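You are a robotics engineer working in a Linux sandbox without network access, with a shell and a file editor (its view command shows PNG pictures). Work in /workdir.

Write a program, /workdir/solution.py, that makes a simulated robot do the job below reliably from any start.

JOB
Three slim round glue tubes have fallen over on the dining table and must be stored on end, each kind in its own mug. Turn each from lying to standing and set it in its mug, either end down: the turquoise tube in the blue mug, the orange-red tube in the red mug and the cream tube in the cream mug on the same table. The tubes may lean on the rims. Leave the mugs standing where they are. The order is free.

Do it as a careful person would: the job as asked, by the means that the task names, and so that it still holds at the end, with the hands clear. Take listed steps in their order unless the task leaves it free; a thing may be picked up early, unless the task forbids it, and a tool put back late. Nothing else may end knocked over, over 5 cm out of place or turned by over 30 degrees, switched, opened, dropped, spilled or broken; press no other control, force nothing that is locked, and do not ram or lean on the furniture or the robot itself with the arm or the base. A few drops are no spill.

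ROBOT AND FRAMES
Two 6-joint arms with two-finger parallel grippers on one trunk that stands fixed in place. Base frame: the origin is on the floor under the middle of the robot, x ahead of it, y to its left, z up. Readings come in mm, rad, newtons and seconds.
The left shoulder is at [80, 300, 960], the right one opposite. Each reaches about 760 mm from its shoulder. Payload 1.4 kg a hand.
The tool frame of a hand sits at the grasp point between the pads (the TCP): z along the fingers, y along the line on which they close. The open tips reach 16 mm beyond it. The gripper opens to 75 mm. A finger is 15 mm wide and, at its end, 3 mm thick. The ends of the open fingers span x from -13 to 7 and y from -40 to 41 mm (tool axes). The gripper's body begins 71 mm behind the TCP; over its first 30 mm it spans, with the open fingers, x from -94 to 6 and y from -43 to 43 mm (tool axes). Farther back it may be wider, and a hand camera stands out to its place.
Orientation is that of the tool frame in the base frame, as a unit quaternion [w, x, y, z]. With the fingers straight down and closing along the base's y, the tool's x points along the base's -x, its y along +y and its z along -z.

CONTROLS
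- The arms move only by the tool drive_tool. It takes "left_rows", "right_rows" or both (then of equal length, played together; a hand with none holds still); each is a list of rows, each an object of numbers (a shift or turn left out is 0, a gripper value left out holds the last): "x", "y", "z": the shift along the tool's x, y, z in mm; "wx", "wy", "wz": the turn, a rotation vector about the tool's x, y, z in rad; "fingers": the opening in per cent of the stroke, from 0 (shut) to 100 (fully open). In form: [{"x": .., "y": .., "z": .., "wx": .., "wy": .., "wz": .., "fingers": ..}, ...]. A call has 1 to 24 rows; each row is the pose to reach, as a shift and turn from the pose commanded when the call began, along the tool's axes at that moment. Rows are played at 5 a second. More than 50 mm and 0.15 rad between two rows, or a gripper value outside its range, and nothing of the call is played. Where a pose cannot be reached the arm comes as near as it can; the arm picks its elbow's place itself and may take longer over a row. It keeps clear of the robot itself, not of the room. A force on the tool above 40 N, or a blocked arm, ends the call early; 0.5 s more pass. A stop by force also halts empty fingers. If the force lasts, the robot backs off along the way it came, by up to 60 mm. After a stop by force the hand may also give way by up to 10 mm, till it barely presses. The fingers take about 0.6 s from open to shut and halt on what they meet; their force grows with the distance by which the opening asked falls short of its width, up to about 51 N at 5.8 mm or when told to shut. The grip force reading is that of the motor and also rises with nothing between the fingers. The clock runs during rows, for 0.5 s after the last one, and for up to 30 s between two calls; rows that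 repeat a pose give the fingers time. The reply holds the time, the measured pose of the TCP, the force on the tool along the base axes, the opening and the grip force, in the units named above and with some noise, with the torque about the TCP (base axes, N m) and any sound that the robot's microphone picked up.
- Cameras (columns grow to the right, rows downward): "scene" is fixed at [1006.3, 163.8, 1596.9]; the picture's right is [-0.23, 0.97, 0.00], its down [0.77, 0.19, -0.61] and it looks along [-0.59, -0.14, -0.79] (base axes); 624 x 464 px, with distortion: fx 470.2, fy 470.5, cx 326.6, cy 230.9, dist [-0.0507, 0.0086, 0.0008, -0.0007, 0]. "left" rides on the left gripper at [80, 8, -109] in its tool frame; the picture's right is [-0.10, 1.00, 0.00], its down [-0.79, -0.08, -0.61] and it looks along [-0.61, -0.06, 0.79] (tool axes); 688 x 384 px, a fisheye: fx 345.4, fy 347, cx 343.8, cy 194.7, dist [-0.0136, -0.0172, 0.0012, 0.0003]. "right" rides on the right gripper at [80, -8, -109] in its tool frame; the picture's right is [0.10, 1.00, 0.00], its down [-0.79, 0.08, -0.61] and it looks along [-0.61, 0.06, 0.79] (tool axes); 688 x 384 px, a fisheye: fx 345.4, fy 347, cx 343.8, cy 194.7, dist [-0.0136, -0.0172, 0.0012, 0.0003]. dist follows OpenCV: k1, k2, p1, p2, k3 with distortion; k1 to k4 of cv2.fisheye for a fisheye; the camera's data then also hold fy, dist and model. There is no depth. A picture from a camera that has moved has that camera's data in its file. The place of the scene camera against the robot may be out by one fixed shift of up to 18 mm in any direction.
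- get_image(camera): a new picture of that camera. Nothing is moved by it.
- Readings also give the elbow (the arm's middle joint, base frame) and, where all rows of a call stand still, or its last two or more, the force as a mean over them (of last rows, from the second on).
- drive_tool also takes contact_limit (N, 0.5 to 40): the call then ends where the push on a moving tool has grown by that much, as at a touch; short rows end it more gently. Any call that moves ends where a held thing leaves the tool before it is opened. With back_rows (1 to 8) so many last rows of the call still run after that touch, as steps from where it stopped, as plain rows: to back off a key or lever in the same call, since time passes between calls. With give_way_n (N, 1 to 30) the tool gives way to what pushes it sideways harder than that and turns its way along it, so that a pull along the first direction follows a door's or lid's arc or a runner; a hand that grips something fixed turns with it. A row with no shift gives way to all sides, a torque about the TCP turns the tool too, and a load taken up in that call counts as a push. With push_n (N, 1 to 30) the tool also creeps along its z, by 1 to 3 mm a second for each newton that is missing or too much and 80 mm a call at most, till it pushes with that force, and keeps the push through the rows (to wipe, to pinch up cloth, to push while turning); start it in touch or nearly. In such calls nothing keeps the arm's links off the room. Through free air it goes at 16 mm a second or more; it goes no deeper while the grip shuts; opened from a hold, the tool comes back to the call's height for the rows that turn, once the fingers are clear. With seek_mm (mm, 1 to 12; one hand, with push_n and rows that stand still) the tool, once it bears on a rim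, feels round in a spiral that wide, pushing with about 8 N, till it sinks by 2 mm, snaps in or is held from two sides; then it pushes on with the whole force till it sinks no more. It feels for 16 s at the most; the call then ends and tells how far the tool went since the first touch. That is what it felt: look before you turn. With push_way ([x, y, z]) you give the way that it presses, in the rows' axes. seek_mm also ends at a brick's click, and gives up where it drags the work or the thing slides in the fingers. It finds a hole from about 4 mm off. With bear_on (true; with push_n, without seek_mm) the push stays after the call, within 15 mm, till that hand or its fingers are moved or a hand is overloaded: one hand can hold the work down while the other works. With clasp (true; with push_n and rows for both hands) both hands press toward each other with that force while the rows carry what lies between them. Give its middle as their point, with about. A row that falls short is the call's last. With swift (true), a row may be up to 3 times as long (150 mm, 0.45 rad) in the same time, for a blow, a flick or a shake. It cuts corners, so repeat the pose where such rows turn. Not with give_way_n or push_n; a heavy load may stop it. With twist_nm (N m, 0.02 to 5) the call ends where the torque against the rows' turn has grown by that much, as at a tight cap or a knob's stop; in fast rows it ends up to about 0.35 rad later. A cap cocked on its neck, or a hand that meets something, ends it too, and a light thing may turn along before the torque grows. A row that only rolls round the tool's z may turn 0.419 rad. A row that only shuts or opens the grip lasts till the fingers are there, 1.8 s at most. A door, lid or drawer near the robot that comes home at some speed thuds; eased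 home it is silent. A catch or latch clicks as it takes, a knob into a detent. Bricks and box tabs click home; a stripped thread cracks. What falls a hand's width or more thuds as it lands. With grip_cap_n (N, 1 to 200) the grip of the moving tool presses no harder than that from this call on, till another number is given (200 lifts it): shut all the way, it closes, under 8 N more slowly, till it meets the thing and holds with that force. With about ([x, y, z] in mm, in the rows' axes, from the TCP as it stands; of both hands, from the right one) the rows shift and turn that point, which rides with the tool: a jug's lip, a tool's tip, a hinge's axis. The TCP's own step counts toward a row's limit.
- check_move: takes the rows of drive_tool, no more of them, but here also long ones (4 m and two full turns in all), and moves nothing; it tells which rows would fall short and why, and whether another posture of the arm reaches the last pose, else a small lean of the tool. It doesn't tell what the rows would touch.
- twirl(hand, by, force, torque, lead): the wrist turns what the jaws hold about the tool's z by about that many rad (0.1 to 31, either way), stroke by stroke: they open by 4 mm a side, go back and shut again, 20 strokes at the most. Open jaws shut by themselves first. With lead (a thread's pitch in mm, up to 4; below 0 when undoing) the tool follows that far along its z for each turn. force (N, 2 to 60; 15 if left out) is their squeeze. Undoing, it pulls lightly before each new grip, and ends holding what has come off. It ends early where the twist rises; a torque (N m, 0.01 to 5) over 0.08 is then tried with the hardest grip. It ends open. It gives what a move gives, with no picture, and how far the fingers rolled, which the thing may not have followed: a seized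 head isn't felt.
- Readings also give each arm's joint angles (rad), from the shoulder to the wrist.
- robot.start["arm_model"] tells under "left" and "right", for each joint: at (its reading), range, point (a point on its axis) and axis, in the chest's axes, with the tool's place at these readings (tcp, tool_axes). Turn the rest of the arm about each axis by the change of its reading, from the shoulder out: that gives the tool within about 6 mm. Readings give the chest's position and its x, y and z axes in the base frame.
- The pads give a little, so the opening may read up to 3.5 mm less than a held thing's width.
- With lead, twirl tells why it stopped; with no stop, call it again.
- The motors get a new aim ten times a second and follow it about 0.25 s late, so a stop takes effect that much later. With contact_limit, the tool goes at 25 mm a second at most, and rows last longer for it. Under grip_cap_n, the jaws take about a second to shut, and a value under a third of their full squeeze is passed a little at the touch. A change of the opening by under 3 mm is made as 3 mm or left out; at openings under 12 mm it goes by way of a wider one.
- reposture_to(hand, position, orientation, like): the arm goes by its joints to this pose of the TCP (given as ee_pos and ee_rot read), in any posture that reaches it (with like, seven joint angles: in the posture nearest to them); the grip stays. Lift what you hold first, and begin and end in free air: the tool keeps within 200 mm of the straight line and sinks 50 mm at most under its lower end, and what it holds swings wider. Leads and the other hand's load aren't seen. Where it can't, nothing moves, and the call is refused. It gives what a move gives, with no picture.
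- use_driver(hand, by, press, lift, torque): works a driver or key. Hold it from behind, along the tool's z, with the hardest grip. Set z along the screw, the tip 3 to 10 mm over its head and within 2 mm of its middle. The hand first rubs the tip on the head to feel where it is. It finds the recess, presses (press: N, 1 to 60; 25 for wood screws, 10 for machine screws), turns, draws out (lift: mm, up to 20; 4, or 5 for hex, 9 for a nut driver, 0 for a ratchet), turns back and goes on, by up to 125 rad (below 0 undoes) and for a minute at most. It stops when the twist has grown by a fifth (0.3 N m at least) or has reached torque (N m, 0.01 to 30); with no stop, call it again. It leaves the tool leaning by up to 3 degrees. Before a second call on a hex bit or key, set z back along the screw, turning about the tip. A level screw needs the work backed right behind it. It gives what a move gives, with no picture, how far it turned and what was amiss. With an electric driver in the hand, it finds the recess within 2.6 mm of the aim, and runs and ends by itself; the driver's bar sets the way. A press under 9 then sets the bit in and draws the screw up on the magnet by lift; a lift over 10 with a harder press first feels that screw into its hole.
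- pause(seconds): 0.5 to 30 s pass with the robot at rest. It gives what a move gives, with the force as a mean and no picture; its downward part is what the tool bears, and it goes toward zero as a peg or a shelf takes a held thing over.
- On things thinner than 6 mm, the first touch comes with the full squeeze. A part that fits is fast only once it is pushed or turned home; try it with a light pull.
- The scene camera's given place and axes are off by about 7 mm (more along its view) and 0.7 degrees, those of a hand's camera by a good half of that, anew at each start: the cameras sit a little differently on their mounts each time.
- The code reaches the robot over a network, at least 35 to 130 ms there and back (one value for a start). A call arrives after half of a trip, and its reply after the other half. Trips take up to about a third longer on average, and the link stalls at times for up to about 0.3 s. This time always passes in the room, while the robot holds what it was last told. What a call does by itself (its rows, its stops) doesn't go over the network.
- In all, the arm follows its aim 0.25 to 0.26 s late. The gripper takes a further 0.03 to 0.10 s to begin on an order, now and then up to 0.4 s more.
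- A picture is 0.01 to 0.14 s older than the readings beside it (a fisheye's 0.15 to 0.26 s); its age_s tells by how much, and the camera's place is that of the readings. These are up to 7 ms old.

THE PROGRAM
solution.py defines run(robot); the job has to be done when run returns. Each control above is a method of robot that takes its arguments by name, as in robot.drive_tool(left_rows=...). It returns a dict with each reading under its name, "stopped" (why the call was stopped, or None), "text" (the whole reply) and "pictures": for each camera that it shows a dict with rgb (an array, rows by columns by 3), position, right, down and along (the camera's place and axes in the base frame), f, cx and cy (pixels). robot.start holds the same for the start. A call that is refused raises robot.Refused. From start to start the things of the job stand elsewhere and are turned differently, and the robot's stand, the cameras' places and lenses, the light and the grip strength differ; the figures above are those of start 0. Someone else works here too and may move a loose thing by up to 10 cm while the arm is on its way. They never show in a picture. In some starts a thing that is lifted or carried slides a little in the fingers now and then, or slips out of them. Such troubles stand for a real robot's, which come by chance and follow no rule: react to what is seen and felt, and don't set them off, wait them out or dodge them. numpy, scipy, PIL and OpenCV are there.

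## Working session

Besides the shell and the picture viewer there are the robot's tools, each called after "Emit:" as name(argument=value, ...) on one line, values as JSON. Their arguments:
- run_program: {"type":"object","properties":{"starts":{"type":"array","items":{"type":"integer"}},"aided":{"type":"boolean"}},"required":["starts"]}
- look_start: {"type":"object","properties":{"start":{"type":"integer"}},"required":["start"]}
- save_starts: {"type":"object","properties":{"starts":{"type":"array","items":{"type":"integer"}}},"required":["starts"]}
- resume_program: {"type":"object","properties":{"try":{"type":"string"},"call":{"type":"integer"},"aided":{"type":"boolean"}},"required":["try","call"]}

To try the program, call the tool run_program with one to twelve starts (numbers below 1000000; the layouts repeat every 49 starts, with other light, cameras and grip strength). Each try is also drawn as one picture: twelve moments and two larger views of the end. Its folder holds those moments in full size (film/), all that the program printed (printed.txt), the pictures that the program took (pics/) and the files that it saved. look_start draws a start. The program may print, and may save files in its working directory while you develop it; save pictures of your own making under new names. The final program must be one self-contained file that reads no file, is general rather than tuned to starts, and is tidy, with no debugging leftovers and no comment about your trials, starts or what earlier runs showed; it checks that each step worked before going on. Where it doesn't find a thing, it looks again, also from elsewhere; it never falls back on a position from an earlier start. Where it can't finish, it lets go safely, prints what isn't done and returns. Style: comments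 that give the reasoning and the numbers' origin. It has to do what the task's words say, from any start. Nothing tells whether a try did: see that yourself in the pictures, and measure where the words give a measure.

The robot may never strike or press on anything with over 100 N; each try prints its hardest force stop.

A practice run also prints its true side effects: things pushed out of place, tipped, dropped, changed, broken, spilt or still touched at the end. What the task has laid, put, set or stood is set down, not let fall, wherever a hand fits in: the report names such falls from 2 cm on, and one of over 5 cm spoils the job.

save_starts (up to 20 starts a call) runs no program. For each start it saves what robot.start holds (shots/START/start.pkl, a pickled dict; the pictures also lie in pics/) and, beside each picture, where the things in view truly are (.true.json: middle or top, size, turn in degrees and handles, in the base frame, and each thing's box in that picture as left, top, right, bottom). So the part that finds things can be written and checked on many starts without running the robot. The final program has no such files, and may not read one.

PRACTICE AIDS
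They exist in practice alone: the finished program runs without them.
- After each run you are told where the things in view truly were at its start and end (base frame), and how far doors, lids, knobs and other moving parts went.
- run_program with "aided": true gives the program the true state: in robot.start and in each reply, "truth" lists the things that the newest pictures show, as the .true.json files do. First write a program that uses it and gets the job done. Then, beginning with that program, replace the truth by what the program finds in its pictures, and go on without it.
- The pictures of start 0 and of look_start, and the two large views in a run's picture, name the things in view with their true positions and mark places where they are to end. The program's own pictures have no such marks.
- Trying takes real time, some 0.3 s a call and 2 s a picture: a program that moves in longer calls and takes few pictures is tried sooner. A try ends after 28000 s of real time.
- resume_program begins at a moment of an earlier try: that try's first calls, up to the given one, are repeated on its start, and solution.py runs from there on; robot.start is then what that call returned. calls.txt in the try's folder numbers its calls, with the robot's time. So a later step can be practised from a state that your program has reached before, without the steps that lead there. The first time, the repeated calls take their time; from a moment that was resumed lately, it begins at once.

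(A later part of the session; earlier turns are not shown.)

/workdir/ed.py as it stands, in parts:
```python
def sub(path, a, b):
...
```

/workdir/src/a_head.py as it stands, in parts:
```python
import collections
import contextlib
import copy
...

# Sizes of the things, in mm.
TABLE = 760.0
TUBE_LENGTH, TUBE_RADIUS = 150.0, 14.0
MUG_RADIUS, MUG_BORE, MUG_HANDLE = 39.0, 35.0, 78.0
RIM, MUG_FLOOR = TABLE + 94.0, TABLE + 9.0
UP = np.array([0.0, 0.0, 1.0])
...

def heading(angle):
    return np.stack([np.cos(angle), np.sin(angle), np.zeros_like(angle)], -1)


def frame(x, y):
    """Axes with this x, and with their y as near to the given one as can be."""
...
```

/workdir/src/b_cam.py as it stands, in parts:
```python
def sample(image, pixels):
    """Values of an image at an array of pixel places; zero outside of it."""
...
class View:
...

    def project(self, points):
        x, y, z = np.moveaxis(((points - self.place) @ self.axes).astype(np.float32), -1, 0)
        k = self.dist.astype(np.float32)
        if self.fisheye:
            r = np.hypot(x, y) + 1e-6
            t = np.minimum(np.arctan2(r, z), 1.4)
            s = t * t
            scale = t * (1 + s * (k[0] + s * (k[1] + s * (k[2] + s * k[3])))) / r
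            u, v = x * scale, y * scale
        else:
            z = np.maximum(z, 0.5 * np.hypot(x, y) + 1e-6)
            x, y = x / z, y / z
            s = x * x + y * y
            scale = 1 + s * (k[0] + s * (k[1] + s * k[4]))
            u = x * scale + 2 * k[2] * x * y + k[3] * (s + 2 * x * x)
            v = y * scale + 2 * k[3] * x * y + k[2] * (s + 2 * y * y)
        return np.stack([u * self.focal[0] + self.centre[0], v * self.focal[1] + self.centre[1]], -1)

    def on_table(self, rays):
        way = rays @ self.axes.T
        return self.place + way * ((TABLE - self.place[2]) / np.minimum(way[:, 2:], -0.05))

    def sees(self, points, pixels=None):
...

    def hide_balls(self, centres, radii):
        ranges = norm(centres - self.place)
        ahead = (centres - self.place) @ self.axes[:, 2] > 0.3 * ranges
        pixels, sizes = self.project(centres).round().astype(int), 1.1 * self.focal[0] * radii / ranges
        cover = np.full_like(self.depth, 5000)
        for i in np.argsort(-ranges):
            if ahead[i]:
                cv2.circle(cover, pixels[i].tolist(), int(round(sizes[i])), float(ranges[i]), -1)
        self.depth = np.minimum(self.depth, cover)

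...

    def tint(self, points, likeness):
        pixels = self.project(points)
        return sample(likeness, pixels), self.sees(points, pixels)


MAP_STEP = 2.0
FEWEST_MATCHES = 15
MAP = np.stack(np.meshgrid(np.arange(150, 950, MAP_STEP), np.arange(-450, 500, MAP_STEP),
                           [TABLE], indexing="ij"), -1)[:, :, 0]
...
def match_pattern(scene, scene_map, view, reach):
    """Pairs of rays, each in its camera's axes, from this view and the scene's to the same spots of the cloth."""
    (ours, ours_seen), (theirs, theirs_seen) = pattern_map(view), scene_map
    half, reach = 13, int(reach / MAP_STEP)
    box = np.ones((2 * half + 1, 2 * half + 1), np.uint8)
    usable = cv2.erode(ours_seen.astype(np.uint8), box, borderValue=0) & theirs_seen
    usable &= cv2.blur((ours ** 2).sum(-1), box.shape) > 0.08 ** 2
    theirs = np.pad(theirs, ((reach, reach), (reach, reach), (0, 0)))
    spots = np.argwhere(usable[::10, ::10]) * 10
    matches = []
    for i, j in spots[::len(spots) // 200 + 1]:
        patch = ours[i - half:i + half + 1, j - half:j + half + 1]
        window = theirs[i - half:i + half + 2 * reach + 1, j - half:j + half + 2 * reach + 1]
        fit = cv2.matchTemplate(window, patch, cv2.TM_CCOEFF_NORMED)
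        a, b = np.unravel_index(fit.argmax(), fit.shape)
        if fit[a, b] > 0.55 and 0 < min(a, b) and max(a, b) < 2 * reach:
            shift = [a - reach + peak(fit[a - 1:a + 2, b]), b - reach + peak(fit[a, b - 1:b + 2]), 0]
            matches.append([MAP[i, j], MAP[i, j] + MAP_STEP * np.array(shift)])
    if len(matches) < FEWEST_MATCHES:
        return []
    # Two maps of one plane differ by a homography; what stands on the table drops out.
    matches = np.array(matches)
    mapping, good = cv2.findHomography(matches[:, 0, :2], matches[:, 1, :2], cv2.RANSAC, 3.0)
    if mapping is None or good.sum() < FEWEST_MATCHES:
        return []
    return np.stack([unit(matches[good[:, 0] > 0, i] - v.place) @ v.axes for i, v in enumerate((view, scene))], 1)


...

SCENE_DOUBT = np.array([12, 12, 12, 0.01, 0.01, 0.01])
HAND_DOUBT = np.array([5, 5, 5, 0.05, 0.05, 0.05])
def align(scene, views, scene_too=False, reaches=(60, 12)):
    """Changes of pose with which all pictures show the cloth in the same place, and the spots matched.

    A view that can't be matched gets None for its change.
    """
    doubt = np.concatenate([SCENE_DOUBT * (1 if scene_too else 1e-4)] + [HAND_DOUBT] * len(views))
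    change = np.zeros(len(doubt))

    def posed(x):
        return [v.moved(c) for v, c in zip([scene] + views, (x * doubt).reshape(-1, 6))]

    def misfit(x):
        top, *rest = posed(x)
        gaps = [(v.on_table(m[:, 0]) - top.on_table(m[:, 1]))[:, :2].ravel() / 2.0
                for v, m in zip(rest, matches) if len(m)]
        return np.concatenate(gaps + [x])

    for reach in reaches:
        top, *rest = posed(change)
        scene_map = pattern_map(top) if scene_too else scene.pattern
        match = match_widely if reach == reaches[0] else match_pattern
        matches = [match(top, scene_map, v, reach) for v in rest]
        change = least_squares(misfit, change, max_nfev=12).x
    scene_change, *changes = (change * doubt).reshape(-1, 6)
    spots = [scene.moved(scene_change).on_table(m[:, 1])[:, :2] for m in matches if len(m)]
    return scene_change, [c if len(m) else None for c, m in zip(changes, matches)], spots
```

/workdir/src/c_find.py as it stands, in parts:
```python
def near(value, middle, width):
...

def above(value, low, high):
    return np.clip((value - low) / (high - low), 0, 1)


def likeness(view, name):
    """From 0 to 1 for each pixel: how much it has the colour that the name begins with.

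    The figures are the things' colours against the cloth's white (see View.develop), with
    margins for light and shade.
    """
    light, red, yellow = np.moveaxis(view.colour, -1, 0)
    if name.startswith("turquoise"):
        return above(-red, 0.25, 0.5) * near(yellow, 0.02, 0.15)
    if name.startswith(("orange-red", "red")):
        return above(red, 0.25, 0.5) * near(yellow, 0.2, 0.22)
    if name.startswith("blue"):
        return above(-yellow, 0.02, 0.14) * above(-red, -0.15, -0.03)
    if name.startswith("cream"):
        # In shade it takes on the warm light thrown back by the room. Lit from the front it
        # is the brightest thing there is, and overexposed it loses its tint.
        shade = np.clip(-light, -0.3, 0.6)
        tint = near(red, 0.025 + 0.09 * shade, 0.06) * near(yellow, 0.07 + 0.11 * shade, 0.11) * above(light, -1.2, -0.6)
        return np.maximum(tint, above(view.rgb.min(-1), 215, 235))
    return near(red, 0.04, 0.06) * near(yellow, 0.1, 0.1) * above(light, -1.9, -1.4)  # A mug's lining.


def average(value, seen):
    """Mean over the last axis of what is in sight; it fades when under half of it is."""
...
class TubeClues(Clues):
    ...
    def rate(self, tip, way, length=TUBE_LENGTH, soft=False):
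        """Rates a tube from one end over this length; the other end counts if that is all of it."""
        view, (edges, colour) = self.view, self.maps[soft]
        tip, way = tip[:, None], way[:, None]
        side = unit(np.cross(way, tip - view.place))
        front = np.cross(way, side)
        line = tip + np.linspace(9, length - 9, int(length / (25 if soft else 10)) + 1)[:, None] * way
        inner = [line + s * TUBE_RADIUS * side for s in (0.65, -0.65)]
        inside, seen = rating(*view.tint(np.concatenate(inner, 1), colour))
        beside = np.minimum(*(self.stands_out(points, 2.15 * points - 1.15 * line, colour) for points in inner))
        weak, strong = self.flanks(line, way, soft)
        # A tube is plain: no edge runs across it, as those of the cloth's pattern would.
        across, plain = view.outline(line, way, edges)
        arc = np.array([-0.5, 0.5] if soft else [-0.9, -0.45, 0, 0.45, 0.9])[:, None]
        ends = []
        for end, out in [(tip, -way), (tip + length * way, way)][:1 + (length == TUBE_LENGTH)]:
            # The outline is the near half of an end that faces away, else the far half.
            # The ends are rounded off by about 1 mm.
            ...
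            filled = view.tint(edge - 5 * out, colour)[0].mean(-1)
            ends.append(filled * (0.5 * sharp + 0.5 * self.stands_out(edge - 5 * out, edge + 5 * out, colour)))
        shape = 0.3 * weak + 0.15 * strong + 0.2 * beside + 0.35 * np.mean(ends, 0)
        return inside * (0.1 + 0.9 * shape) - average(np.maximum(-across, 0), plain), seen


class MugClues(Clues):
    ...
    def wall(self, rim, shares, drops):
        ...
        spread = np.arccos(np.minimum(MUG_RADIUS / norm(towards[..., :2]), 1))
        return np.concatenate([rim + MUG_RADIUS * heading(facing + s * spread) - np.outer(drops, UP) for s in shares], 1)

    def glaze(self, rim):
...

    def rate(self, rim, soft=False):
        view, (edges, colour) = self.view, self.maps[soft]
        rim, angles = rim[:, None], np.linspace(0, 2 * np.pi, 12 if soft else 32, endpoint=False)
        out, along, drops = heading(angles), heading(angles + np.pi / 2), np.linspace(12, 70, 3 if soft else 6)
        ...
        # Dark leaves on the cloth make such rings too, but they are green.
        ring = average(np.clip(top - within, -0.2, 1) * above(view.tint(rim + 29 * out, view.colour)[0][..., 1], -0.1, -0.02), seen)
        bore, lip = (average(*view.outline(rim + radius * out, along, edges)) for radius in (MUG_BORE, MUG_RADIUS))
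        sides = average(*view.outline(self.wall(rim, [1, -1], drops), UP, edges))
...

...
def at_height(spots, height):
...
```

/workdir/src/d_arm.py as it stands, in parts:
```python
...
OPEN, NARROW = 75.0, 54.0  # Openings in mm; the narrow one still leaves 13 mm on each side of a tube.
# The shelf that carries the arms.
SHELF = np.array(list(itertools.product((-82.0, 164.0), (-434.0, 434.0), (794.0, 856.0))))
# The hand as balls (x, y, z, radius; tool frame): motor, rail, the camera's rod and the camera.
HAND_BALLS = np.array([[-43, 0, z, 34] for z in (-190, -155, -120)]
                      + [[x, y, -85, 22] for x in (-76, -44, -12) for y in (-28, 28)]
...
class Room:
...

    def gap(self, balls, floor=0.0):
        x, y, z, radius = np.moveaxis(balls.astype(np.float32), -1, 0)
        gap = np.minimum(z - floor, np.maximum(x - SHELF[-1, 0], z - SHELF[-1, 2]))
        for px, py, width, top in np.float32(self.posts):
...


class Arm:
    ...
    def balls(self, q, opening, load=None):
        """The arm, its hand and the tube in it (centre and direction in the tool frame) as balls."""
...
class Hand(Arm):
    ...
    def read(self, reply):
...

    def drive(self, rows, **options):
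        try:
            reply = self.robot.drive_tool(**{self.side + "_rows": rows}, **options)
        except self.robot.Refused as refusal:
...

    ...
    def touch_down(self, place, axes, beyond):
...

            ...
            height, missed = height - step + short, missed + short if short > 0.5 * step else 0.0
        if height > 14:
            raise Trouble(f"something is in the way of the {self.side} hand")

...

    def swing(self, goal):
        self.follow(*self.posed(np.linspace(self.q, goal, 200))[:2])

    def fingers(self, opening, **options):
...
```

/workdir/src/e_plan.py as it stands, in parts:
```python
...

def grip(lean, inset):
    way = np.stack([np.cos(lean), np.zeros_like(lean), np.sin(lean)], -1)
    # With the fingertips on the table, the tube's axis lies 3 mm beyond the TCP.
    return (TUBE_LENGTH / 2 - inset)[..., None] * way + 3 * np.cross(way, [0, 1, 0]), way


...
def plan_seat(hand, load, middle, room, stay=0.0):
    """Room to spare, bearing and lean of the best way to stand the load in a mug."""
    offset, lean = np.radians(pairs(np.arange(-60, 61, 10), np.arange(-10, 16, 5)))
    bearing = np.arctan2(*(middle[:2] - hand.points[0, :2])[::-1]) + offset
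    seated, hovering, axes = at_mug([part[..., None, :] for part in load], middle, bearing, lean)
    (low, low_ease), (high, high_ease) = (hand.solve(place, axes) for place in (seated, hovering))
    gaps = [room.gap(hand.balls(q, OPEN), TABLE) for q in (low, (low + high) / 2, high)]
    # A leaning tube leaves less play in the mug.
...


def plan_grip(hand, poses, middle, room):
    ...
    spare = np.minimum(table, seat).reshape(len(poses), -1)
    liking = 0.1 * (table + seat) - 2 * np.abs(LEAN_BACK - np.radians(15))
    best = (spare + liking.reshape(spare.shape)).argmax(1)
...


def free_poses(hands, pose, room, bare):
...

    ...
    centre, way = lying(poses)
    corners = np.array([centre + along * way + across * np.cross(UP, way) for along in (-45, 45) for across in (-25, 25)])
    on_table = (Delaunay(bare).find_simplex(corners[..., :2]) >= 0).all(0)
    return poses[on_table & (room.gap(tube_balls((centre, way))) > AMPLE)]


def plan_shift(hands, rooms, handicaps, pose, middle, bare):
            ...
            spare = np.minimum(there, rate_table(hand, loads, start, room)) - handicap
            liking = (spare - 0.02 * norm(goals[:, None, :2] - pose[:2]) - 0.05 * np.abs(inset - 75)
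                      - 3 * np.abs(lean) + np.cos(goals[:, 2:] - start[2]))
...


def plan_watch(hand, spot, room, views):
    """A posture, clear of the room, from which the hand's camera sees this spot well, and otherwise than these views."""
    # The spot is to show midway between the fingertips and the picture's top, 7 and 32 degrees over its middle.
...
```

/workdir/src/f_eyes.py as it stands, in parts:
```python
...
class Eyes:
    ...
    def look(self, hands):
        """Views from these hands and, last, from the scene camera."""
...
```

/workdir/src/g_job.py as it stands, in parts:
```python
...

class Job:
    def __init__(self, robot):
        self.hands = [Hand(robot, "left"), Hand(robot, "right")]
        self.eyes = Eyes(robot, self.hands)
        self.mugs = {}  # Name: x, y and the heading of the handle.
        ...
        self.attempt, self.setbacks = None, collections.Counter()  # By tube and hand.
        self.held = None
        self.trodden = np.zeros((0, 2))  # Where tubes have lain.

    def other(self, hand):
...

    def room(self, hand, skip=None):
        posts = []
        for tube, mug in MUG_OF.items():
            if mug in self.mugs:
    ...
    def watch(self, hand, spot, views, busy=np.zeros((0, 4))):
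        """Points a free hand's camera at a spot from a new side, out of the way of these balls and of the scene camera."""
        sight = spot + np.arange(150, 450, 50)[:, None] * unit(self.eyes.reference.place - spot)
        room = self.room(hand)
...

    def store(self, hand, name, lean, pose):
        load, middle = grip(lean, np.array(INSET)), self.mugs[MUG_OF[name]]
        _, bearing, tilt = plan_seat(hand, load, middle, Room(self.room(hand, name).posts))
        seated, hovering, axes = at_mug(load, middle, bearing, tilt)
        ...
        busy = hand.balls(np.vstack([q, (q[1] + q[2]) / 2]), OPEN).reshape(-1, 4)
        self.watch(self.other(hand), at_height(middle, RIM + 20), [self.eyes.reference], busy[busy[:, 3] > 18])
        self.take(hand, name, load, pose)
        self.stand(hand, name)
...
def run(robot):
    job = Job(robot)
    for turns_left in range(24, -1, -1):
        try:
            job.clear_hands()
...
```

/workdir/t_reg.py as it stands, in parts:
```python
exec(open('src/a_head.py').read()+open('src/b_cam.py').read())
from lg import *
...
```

```bash
cd /workdir && export OMP_NUM_THREADS=1 OPENBLAS_NUM_THREADS=1; cp -r src src_v2 && python - <<'EOF'
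from ed import sub
def head(path,title):
    s=open(path).read().lstrip('\n'); open(path,'w').write('\n\n# '+title+'\n# '+'-'*len(title)+'\n\n'+('\n' if s.startswith(('def ','class ')) else '')+s)
sub('src/a_head.py','import collections\n','''"""Stands three lying glue tubes on end, each in its own mug.

The soft arms lie some degrees off their readings, so all that has to be exact is seen:

1. The hands draw back, and mugs and tubes are found by fitting their shapes and colours to the
   pictures of all three cameras, which the pattern of the table cloth ties into one frame.
2. One hand takes a last look at a tube, feels for the table, and grips the tube near one end.
   A tube that lies badly for that is first laid somewhere better.
3. The wrist pitches up, so that the tube hangs over its mug. The free hand's camera and the scene
   camera measure it against the rim; it is centred, lowered till the mug bears it, and let go.
4. All is looked at afresh after each tube and after any trouble, such as a slip or a moved thing.
   The job ends when each tube has been seen to stand in its mug.

Lengths are in mm and angles in rad, in the base frame unless it says otherwise.
"""

import collections
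''')
sub('src/a_head.py','# Sizes of the things, in mm.\n','''# The things' sizes, as measured: the height of the table top; the mugs' outer and inner radius, and
# how far their handles reach from the axis; the heights of their rims and of their floors.
''')
sub('src/a_head.py','''def heading(angle):
''','''def heading(angle):
    """The level direction at this angle from the base's x."""
''')
head('src/b_cam.py','Pictures, and how they are brought into one frame')
head('src/c_find.py','Finding the things')
head('src/d_arm.py','The arms')
head('src/e_plan.py','Planning grips and postures')
head('src/f_eyes.py','Looking')
head('src/g_job.py','The job')
# b_cam
sub('src/b_cam.py','''    def project(self, points):
''','''    def project(self, points):
        """Pixels of points, by OpenCV's lens models; points far outside the picture are kept out of it."""
''')
sub('src/b_cam.py','''    def on_table(self, rays):
''','''    def on_table(self, rays):
        """Where rays, given in the camera's axes, meet the table top."""
''')
sub('src/b_cam.py','''    def hide_balls(self, centres, radii):
''','''    def hide_balls(self, centres, radii):
        """Marks what lies behind these balls as out of sight."""
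''')
sub('src/b_cam.py','''    def tint(self, points, likeness):
        pixels = self.project(points)
        return sample(likeness, pixels), self.sees(points, pixels)
''','''    def tint(self, points, image):
        """What a map of this picture holds at each point; and whether that is in sight."""
        pixels = self.project(points)
        return sample(image, pixels), self.sees(points, pixels)
''')
sub('src/b_cam.py','''MAP_STEP = 2.0
FEWEST_MATCHES = 15
MAP =''','''FEWEST_MATCHES = 15  # A homography takes four; so many don't agree by chance.
# The table top from the robot's shelf to beyond its reach, in steps of about a pixel of the scene camera.
MAP_STEP = 2.0
MAP =''')
sub('src/b_cam.py','''    half, reach = 13, int(reach / MAP_STEP)
''','''    half, reach = 13, int(reach / MAP_STEP)  # A patch of 54 mm holds a few leaves of the pattern.
''')
sub('src/b_cam.py','''SCENE_DOUBT =''','''# How far each camera may be off its given pose, as a shift and a turn: the scene camera by 18 and 7 mm
# and 0.7 degrees at most, a hand's by some mm and 2 to 6 degrees.
SCENE_DOUBT =''')
sub('src/b_cam.py','''    A view that can't be matched gets None for its change.
''','''    Each round matches within its reach from where the last one left off. A view that can't be
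    matched gets None for its change.
''')
# c_find
sub('src/c_find.py','''        tint = near(red, 0.025 + 0.09 * shade, 0.06) * near(yellow, 0.07 + 0.11 * shade, 0.11) * above(light, -1.2, -0.6)
        return np.maximum(tint, above(view.rgb.min(-1), 215, 235))
''','''        tint = near(red, 0.025 + 0.09 * shade, 0.06) * near(yellow, 0.07 + 0.11 * shade, 0.11)
        return np.maximum(tint * above(light, -1.2, -0.6), above(view.rgb.min(-1), 215, 235))
''')
sub('src/c_find.py','''        return np.concatenate([rim + MUG_RADIUS * heading(facing + s * spread) - np.outer(drops, UP) for s in shares], 1)
''','''        lines = [rim + MUG_RADIUS * heading(facing + share * spread) - np.outer(drops, UP) for share in shares]
        return np.concatenate(lines, 1)
''')
sub('src/c_find.py','''        ring = average(np.clip(top - within, -0.2, 1) * above(view.tint(rim + 29 * out, view.colour)[0][..., 1], -0.1, -0.02), seen)
''','''        no_leaf = above(view.tint(rim + 29 * out, view.colour)[0][..., 1], -0.1, -0.02)
        ring = average(np.clip(top - within, -0.2, 1) * no_leaf, seen)
''')
sub('src/c_find.py','''    def rate(self, rim, soft=False):
''','''    def rate(self, rim, soft=False):
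        """Rates a mug by the middle of its rim: the ring and its edges, the outline, lining and glaze."""
''')
sub('src/c_find.py','''def above(value, low, high):
''','''def above(value, low, high):
    """A ramp from 0 at low to 1 at high."""
''')
sub('src/c_find.py','''        shape = 0.3 * weak + 0.15 * strong''','''        # One straight edge is common on the cloth; two of them a tube's width apart, with ends, are not.
        shape = 0.3 * weak + 0.15 * strong''')
# d_arm
sub('src/d_arm.py','# The shelf that carries the arms.\n','# The corners of the shelf that carries the arms, as the scene camera shows it.\n')
sub('src/d_arm.py','''# The hand as balls (x, y, z, radius; tool frame): motor, rail, the camera's rod and the camera.
''','''# The hand as balls (x, y, z, radius; tool frame), from its given sizes and its pictures: motor, rail,
# the camera's rod and the camera.
''')
sub('src/d_arm.py','''    def gap(self, balls, floor=0.0):
''','''    def gap(self, balls, floor=0.0):
        """The least distance of these balls from any of it, and from a floor at this height."""
''')
sub('src/d_arm.py','''    def drive(self, rows, **options):
''','''    def drive(self, rows, **options):
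        """Plays rows, and checks that they ran through and that the load is still held."""
''')
sub('src/d_arm.py','''    def swing(self, goal):
''','''    def swing(self, goal):
        """Goes straight to a nearby posture by the joints."""
''')
sub('src/d_arm.py','''        if height > 14:
            raise''','''        if height > 14:  # More than the heights can be in error.
            raise''')
# e_plan
sub('src/e_plan.py','''    corners = np.array([centre + along * way + across * np.cross(UP, way) for along in (-45, 45) for across in (-25, 25)])
''','''    # The ends may jut out, but the middle must be well borne and have room to roll a little.
    corners = np.array([centre + along * way + across * np.cross(UP, way)
                        for along in (-45, 45) for across in (-25, 25)])
''')
sub('src/e_plan.py','''"""A posture, clear of the room, from which the hand's camera sees this spot well, and otherwise than these views."""''',
 '''"""A free posture from which the hand's camera sees this spot well, and otherwise than these views do."""''')
sub('src/e_plan.py','''def grip(lean, inset):
''','''def grip(lean, inset):
    """The grip of a hand that leans back so far and takes the tube so far from its top."""
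''')
sub('src/e_plan.py','''    """Room to spare, bearing and lean of the best way to stand the load in a mug."""
''','''    """Room to spare, bearing and lean of the best way to stand the load in a mug.

    Of equal ways it likes those that are upright and point straight out from the shoulder;
    with stay, also those near the present posture.
    """
''')
sub('src/e_plan.py','''    liking = 0.1 * (table + seat)''','''    # Of equal grips it likes a lean of 15 degrees, which keeps the wrist well over the mugs.
    liking = 0.1 * (table + seat)''')
sub('src/e_plan.py','''            liking = (spare - 0.02''','''            # Of equal plans it likes a short way, little turning, and an upright grip at the middle.
            liking = (spare - 0.02''')
# g_job
sub('src/g_job.py','''        """Points a free hand's camera at a spot from a new side, out of the way of these balls and of the scene camera."""
''','''        """Points a free hand's camera at a spot from a new side, out of the way of the busy balls."""
        # It also keeps out of the scene camera's line of sight, though by 20 mm less than from things.
''')
sub('src/g_job.py','''class Job:
''','''class Job:
    """What is known of the table, and the steps that are done on it."""

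''')
sub('src/g_job.py','''        self.held = None
''','''        self.held = None  # The name of the tube that was gripped last.
''')
sub('src/g_job.py','''    def room(self, hand, skip=None):
''','''    def room(self, hand, skip=None):
        """The mugs, all tubes but the one to skip, and the other arm."""
''')
sub('src/g_job.py','''    def store(self, hand, name, lean, pose):
''','''    def store(self, hand, name, lean, pose):
        """Sets the free hand to watch the mug, then takes the tube and stands it there."""
''')
sub('src/g_job.py','''        self.watch(self.other(hand), at_height(middle, RIM + 20), [self.eyes.reference], busy[busy[:, 3] > 18])
''','''        bulk = busy[busy[:, 3] > 18]  # The small balls add nothing to the room that the arm needs.
        self.watch(self.other(hand), at_height(middle, RIM + 20), [self.eyes.reference], bulk)
''')
sub('src/g_job.py','''    for turns_left in range(24, -1, -1):
''','''    # Three tubes take four to seven turns. The others are for trouble, and the last three only clear up and look.
    for turns_left in range(24, -1, -1):
''')
EOF
./build.sh; awk 'length>120{print FILENAME":"FNR": "$0}' solution.py; wc -l solution.py; sed -n '/^# The job/,$p' solution.py
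```

```text
1473 solution.py
# The job
# -------

ARMS_APART = np.array([0, 0, 0, 35.0])  # The robot lets its arms come no nearer than this.
GOOD = 12.0  # With less room to spare than this, a tube is first laid where it is easier to take.
GRIP = 30.0  # Newtons: holds a tube by its end, and is well under the fingers' full squeeze.
MOVED = 130.0  # Someone may move a thing by 10 cm; this far from its old place it is looked for.
SURE_MUG, SURE_TUBE = 0.27, 0.42  # Scores that the cloth and the room don't reach by chance.


class Job:
    """What is known of the table, and the steps that are done on it."""

    def __init__(self, robot):
        self.hands = [Hand(robot, "left"), Hand(robot, "right")]
        self.eyes = Eyes(robot, self.hands)
        self.mugs = {}  # Name: x, y and the heading of the handle.
        self.tubes = {}  # Name: x, y and heading of those that lie on the table.
        self.last_at = {}  # Name: where each tube lay last.
        self.released, self.stored = set(), set()  # Tubes let go in their mugs, and those seen there.
        self.shifts = collections.Counter()  # How often each tube has been laid elsewhere.
        self.attempt, self.setbacks = None, collections.Counter()  # By tube and hand.
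        self.held = None  # The name of the tube that was gripped last.
        self.trodden = np.zeros((0, 2))  # Where tubes have lain.

    def other(self, hand):
        return self.hands[hand is self.hands[0]]

    def room(self, hand, skip=None):
        """The mugs, all tubes but the one to skip, and the other arm."""
        posts = []
        for tube, mug in MUG_OF.items():
            if mug in self.mugs:
                x, y, angle = self.mugs[mug]
                posts.append([x, y, MUG_RADIUS, RIM])
                if np.isnan(angle):
                    posts.append([x, y, MUG_HANDLE, RIM - 8])
                else:
                    posts += [[x + r * np.cos(angle), y + r * np.sin(angle), 12, RIM - 8] for r in (50, 66)]
                if tube in self.released:
                    # Leaning as far as it can, the tube's top reaches 55 mm from the middle.
                    posts.append([x, y, 55, MUG_FLOOR + TUBE_LENGTH])
            if tube in self.tubes and tube != skip:
                posts += [[x, y, r, z + r] for x, y, z, r in tube_balls(lying(self.tubes[tube]))]
        return Room(posts, self.other(hand).body() + ARMS_APART)

    def bare(self):
        """Points that span free table: the mugs, the tubes' places, and the flat cloth seen about those."""
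        cloth = self.eyes.cloth
        close = norm(cloth[:, None] - self.trodden).min(1) < 110
        return np.vstack([self.trodden, cloth[close]] + [mug[:2] for mug in self.mugs.values()])

    def park(self, hands):
        """Takes hands back and to the side, where they hide nothing and their cameras see the table."""
        for hand in hands:
            hand.rise()
        for hand in sorted(hands, key=lambda h: -h.pose[0][2]):
            out = heading(np.radians(-45.0 if hand.side == "left" else 45.0))
            axes = frame(-unit(out + 0.5 * UP), np.cross(UP, out))
            goal = hand.solve(np.array([340, 0.93 * hand.points[0, 1], 1000]), axes)[0]
            if norm(goal - hand.q) > 0.15:
                hand.travel(goal, self.room(hand))

    def watch(self, hand, spot, views, busy=np.zeros((0, 4))):
        """Points a free hand's camera at a spot from a new side, out of the way of the busy balls."""
        # It also keeps out of the scene camera's line of sight, though by 20 mm less than from things.
        sight = spot + np.arange(150, 450, 50)[:, None] * unit(self.eyes.reference.place - spot)
        room = self.room(hand)
        wider = Room(room.posts, join(room.balls, busy + ARMS_APART, as_balls(sight, -20)))
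        hand.travel(plan_watch(hand, spot, wider, views), room)

    def locate_mugs(self, views, lenient=1.0):
        """Finds the mugs again. Gives those that it saw, and the views less what the mugs hide."""
        seen, past = set(), [copy.copy(view) for view in views]
        for name in MUG_OF.values():
            known = self.mugs.get(name)
            middle = refind(find_mug, views, name, known, lenient * SURE_MUG, None if known is None else MOVED)
            if middle is not None:
                seen.add(name)
                same = known is not None and norm(middle - known[:2]) < 15 and np.isfinite(known[2])
                self.mugs[name] = np.append(middle, known[2] if same else find_handle(views, name, middle))
        for view, middle in itertools.product(past, self.mugs.values()):
            view.hide_mug(middle)
        return seen, past

    def locate_tube(self, views, name, lenient):
        """Whether the tube is seen, lying on the table or standing in its mug."""
        def stands():
            if MUG_OF[name] not in self.mugs:
                return False
            score, twice = find_standing(views, name, self.mugs[MUG_OF[name]], lenient)
            # Once it has been seen there from two sides, one picture will do.
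            return score > 0.25 * lenient and (twice or name in self.stored)

        if name not in self.released or not stands():
            table = [copy.copy(view) for view in views]
            if name in self.released:
                # From one side alone, a tube in its mug can pass for one that lies behind it.
                for view in table:
                    view.hide_balls(at_height(self.mugs[MUG_OF[name]][None], RIM + 20), np.array([55.0]))
            pose = refind(find_lying, table, name, self.last_at.get(name), lenient * SURE_TUBE)
            if pose is not None:
                self.tubes[name] = self.last_at[name] = pose
                self.trodden = np.vstack([self.trodden, tube_balls(lying(pose))[::3, :2]])
                self.released.discard(name)
                self.stored.discard(name)
                return True
            if not stands():
                return False
        self.tubes.pop(name, None)
        self.released.add(name)
        self.stored.add(name)
        return True

    def survey(self):
        """Finds all things afresh; for one that doesn't show, each hand in turn looks from elsewhere."""
        self.park(self.hands)
        views, missing = self.eyes.look(self.hands), list(MUG_OF)
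        for attempt in range(5):
            lenient = 1 - 0.04 * attempt  # The more pictures agree, the less each has to show.
            past = self.locate_mugs(views, lenient)[1]
            missing = [name for name in missing
                       if not self.locate_tube(past, name, lenient) or MUG_OF[name] not in self.mugs]
            if not missing or attempt == 4:
                break
            name = missing[0]
            if name in self.released:
                spot = at_height(self.mugs[MUG_OF[name]], RIM)
            elif name in self.last_at and MUG_OF[name] in self.mugs:
                spot = at_height(self.last_at[name], TABLE)
            else:
                spot = np.array([(400, 650)[attempt // 2], 0, TABLE])
            hand = sorted(self.hands, key=lambda h: h.distance(spot))[attempt % 2]
            with contextlib.suppress(Trouble):  # Then the next look is from another side.
                self.watch(hand, spot, views)
            views += self.eyes.look([hand])[:1]
            self.park([hand])
        for name in missing:
            self.stored.discard(name)
            if MUG_OF[name] in self.mugs:
                self.tubes.pop(name, None)

    def opening_at(self, hand, load, pose, name):
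        """Fully open where there is room for that, else narrow; a mug may also have been put right in the way."""
        wide, narrow = (rate_table(hand, load, pose, self.room(hand, name), opening) for opening in (OPEN, NARROW))
        if narrow < TIGHTEST - 4:
            raise Trouble(f"there is no room for the {hand.side} hand at the {name}")
        return OPEN if wide >= min(narrow, AMPLE) - 3 else NARROW

    def come_over(self, hand, load, pose):
        """Brings a hand, above the rims, over where it is to grip or lay a tube, and gives the views from there."""
        place, axes = at_table(load, pose)
        hand.travel(hand.raised(hand.solve(place + APPROACH * UP, axes)[0], OVER), self.room(hand))
        return self.locate_mugs(self.eyes.look([hand]))[1]

    def come_near(self, hand, load, pose, name):
        """Lowers it from there to just over the tubes, and tells how wide the fingers may stand at the table."""
        opening = self.opening_at(hand, load, pose, name)
        if not hand.load:
            hand.fingers(opening)
        place, axes = at_table(load, pose)
        hand.swing(hand.solve(place + APPROACH * UP, axes)[0])
        return opening

    def take(self, hand, name, load, pose):
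        """Grips the tube that lies at this pose, and lifts it over the rims."""
        self.come_over(hand, load, pose)
        self.come_near(hand, load, pose, name)
        # The last look is the hand's own, so what is off in its readings drops out. It has only one
        # end in sight, and searches widely: a tube moved along itself half fits its old place too.
        now, score = find_lying(self.locate_mugs(self.eyes.look([hand]))[1], name, pose, MOVED)
        if score < 0.6 * SURE_TUBE:
            raise Trouble(f"the {name} is not to be seen under the hand")
        now[2] -= np.pi * np.round((now[2] - pose[2]) / np.pi)
        self.last_at[name] = now
        if norm((now - pose) * [1, 1, 100]) > 25:
            raise Trouble(f"the {name} is not where it was")
        hand.fingers(self.opening_at(hand, load, now, name))
        hand.touch_down(*at_table(load, now), 8)
        hand.fingers(0, grip_cap_n=GRIP)
        if not hand.holds():
            raise Trouble(f"the fingers did not close on the {name}")
        # The fingers have drawn the tube into their middle.
        (place, axes), (centre, way) = hand.pose, lying(now)
        hand.load = (centre - place) @ axes * [1, 0, 1], unit(way @ axes * [1, 0, 1])
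        self.held = name
        del self.tubes[name]
        hand.rise()

    def lay(self, hand, pose):
        """Lays the held tube on the table."""
        self.come_over(hand, hand.load, pose)
        opening = self.come_near(hand, hand.load, pose, self.held)
        hand.touch_down(*at_table(hand.load, pose), 12)
        self.tubes[self.held] = self.last_at[self.held] = pose
        hand.let_go(opening)

    def sight_load(self, hand, name):
        """Measures the held tube and its mug in the same pictures, from two sides."""
        watcher, views = self.other(hand), []
        for attempt in range(3):
            (place, axes), (centre, way) = hand.pose, hand.load
            foot = place + axes @ (centre + TUBE_LENGTH / 2 * way)
            if attempt:
                self.watch(watcher, foot, views)
            views = views[:-1] + self.eyes.look([watcher])
            lenient = 1 - 0.2 * attempt  # The more pictures agree, the less each has to show.
            seen, past = self.locate_mugs(views, (2 + lenient) / 3)
            found = find_held(past, name, foot, axes @ way, lenient)
            if found and MUG_OF[name] in seen:
                break
        else:
            raise Trouble(f"the {name} can't be made out over its mug")
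        # A turn about the closing line is the tube's, between the pads; all else is the hand's.
        foot, down = found
        swung = unit(down @ axes * [1, 0, 1])
        hand.load = turn(np.cross(way, swung)) @ centre, swung
        axes = turn(np.cross(axes @ swung, down)) @ axes
        hand.correct(foot - axes @ (hand.load[0] + TUBE_LENGTH / 2 * swung), axes)

    def stand(self, hand, name):
        """Turns the held tube upright over its mug, centres it there by sight, and sets it down."""
        mug = MUG_OF[name]
        for sightings in range(8):
            room, middle = self.room(hand), self.mugs[mug]
            spare, bearing, lean = plan_seat(hand, hand.load, middle, room, stay=5.0 * bool(sightings))
            if spare < -5:
                raise Trouble(f"the {mug} can't be reached with this grip")
            seated, hovering, axes = at_mug(hand.load, middle, bearing, lean)
            (place, own), foot = hand.pose, hand.load[0] + TUBE_LENGTH / 2 * hand.load[1]
            # The mouth leaves 21 mm of play all round.
            miss = norm((hovering + axes @ foot - place - own @ foot) * [1, 1, 0.35])
            if sightings and miss < 5 + 0.7 * sightings and norm(turn_between(own, axes)) < 0.1:
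                break
            goal = hand.solve(hovering, axes)[0]
            if sightings:
                hand.travel(goal, room)
                hand.settle(hovering, axes)
            else:
                # Until it is measured, the tube may hang 35 mm lower than it should.
                hand.travel(hand.raised(goal, hovering[2] + 35), room)
            self.sight_load(hand, name)
        else:
            raise Trouble(f"the {name} could not be centred over its mug")
        hand.touch_down(seated, axes, 12)
        self.locate_mugs(self.eyes.look([self.other(hand)]))
        if norm(self.mugs[mug][:2] - middle[:2]) > 25:
            raise Trouble(f"the {mug} has been moved from under the {name}")
        self.released.add(name)
        hand.let_go(OPEN)

    def store(self, hand, name, lean, pose):
        """Sets the free hand to watch the mug, then takes the tube and stands it there."""
        load, middle = grip(lean, np.array(INSET)), self.mugs[MUG_OF[name]]
        _, bearing, tilt = plan_seat(hand, load, middle, Room(self.room(hand, name).posts))
        seated, hovering, axes = at_mug(load, middle, bearing, tilt)
        place, own = at_table(load, pose)
        q = hand.solve(np.array([place, place + 130 * UP, hovering, seated]), np.array([own, own, axes, axes]))[0]
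        busy = hand.balls(np.vstack([q, (q[1] + q[2]) / 2]), OPEN).reshape(-1, 4)
        bulk = busy[busy[:, 3] > 18]  # The small balls add nothing to the room that the arm needs.
        self.watch(self.other(hand), at_height(middle, RIM + 20), [self.eyes.reference], bulk)
        self.take(hand, name, load, pose)
        self.stand(hand, name)

    def advance(self, name, least):
        """Stores a tube, or lays it where it can be taken for that; False if neither leaves so much room to spare."""
        pose, middle = self.tubes[name], self.mugs[MUG_OF[name]]
        rooms = [self.room(hand, name) for hand in self.hands]
        # What has gone wrong twice is made to look worse, so that another way gets its turn.
        handicaps = [9.0 * max(self.setbacks[name, hand.side] - 1, 0) for hand in self.hands]
        plans = []
        for hand, room, handicap in zip(self.hands, rooms, handicaps):
            # The other arm is no hindrance here: it goes out of the way first.
            spare, angle, lean = np.ravel(plan_grip(hand, pose[None], middle, Room(room.posts)))
            plans.append((spare - handicap, hand, angle, lean))
        spare, hand, angle, lean = max(plans, key=lambda plan: plan[0] - 0.01 * plan[1].distance(middle))
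        if spare < (GOOD if self.shifts[name] < 2 else least):
            shift = plan_shift(self.hands, rooms, handicaps, pose, middle, self.bare())
            if shift and shift[0] > max(spare + 4, least):
                _, hand, load, start, goal = shift
                self.attempt = name, hand.side
                self.take(hand, name, load, start)
                self.lay(hand, goal)
                self.shifts[name] += 1
                return True
        if spare >= least:
            self.attempt = name, hand.side
            self.store(hand, name, lean, np.append(pose[:2], angle))
        return spare >= least

    def step(self):
        """Gets on with one tube. False if nothing can be done."""
        # The farthest mug first: then no hand has to reach past a standing tube.
        names = sorted((name for name in self.tubes if MUG_OF[name] in self.mugs),
                       key=lambda name: -min(hand.distance(self.mugs[MUG_OF[name]]) for hand in self.hands))
        return any(self.advance(name, least) for least in (ENOUGH, TIGHTEST) for name in names)

    def clear_hands(self):
        """After trouble: a tube that is still held is laid down near where it was, and the fingers open."""
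        for hand in self.hands:
            if hand.load:
                hand.rise()
                self.park([self.other(hand)])
                room, source = self.room(hand), self.last_at[self.held]
                goals = np.vstack([source, free_poses(self.hands, source, room, self.bare())])
                goals = np.vstack([goals, goals + [0, 0, np.pi]])
                liking = rate_table(hand, hand.load, goals, room) - 0.05 * norm(goals[:, :2] - source[:2])
                self.lay(hand, goals[liking.argmax()])
            elif hand.opening < OPEN - 5:
                hand.let_go(NARROW)


def run(robot):
    job = Job(robot)
    # Three tubes take four to seven turns. The others are for trouble, and the last three only clear up and look.
    for turns_left in range(24, -1, -1):
        try:
            job.clear_hands()
            job.survey()
            if turns_left < 3 or not job.step():
                break
        except Trouble as trouble:
            print(f"Trouble: {trouble}.")
            job.setbacks[job.attempt] += not isinstance(trouble, Slip)
    for hand in job.hands:
        if hand.load:
            hand.set_down()
    for name, mug in MUG_OF.items():
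        if name not in job.stored:
            print(f"Not done: the {name} was not seen to stand in the {mug}.")
```

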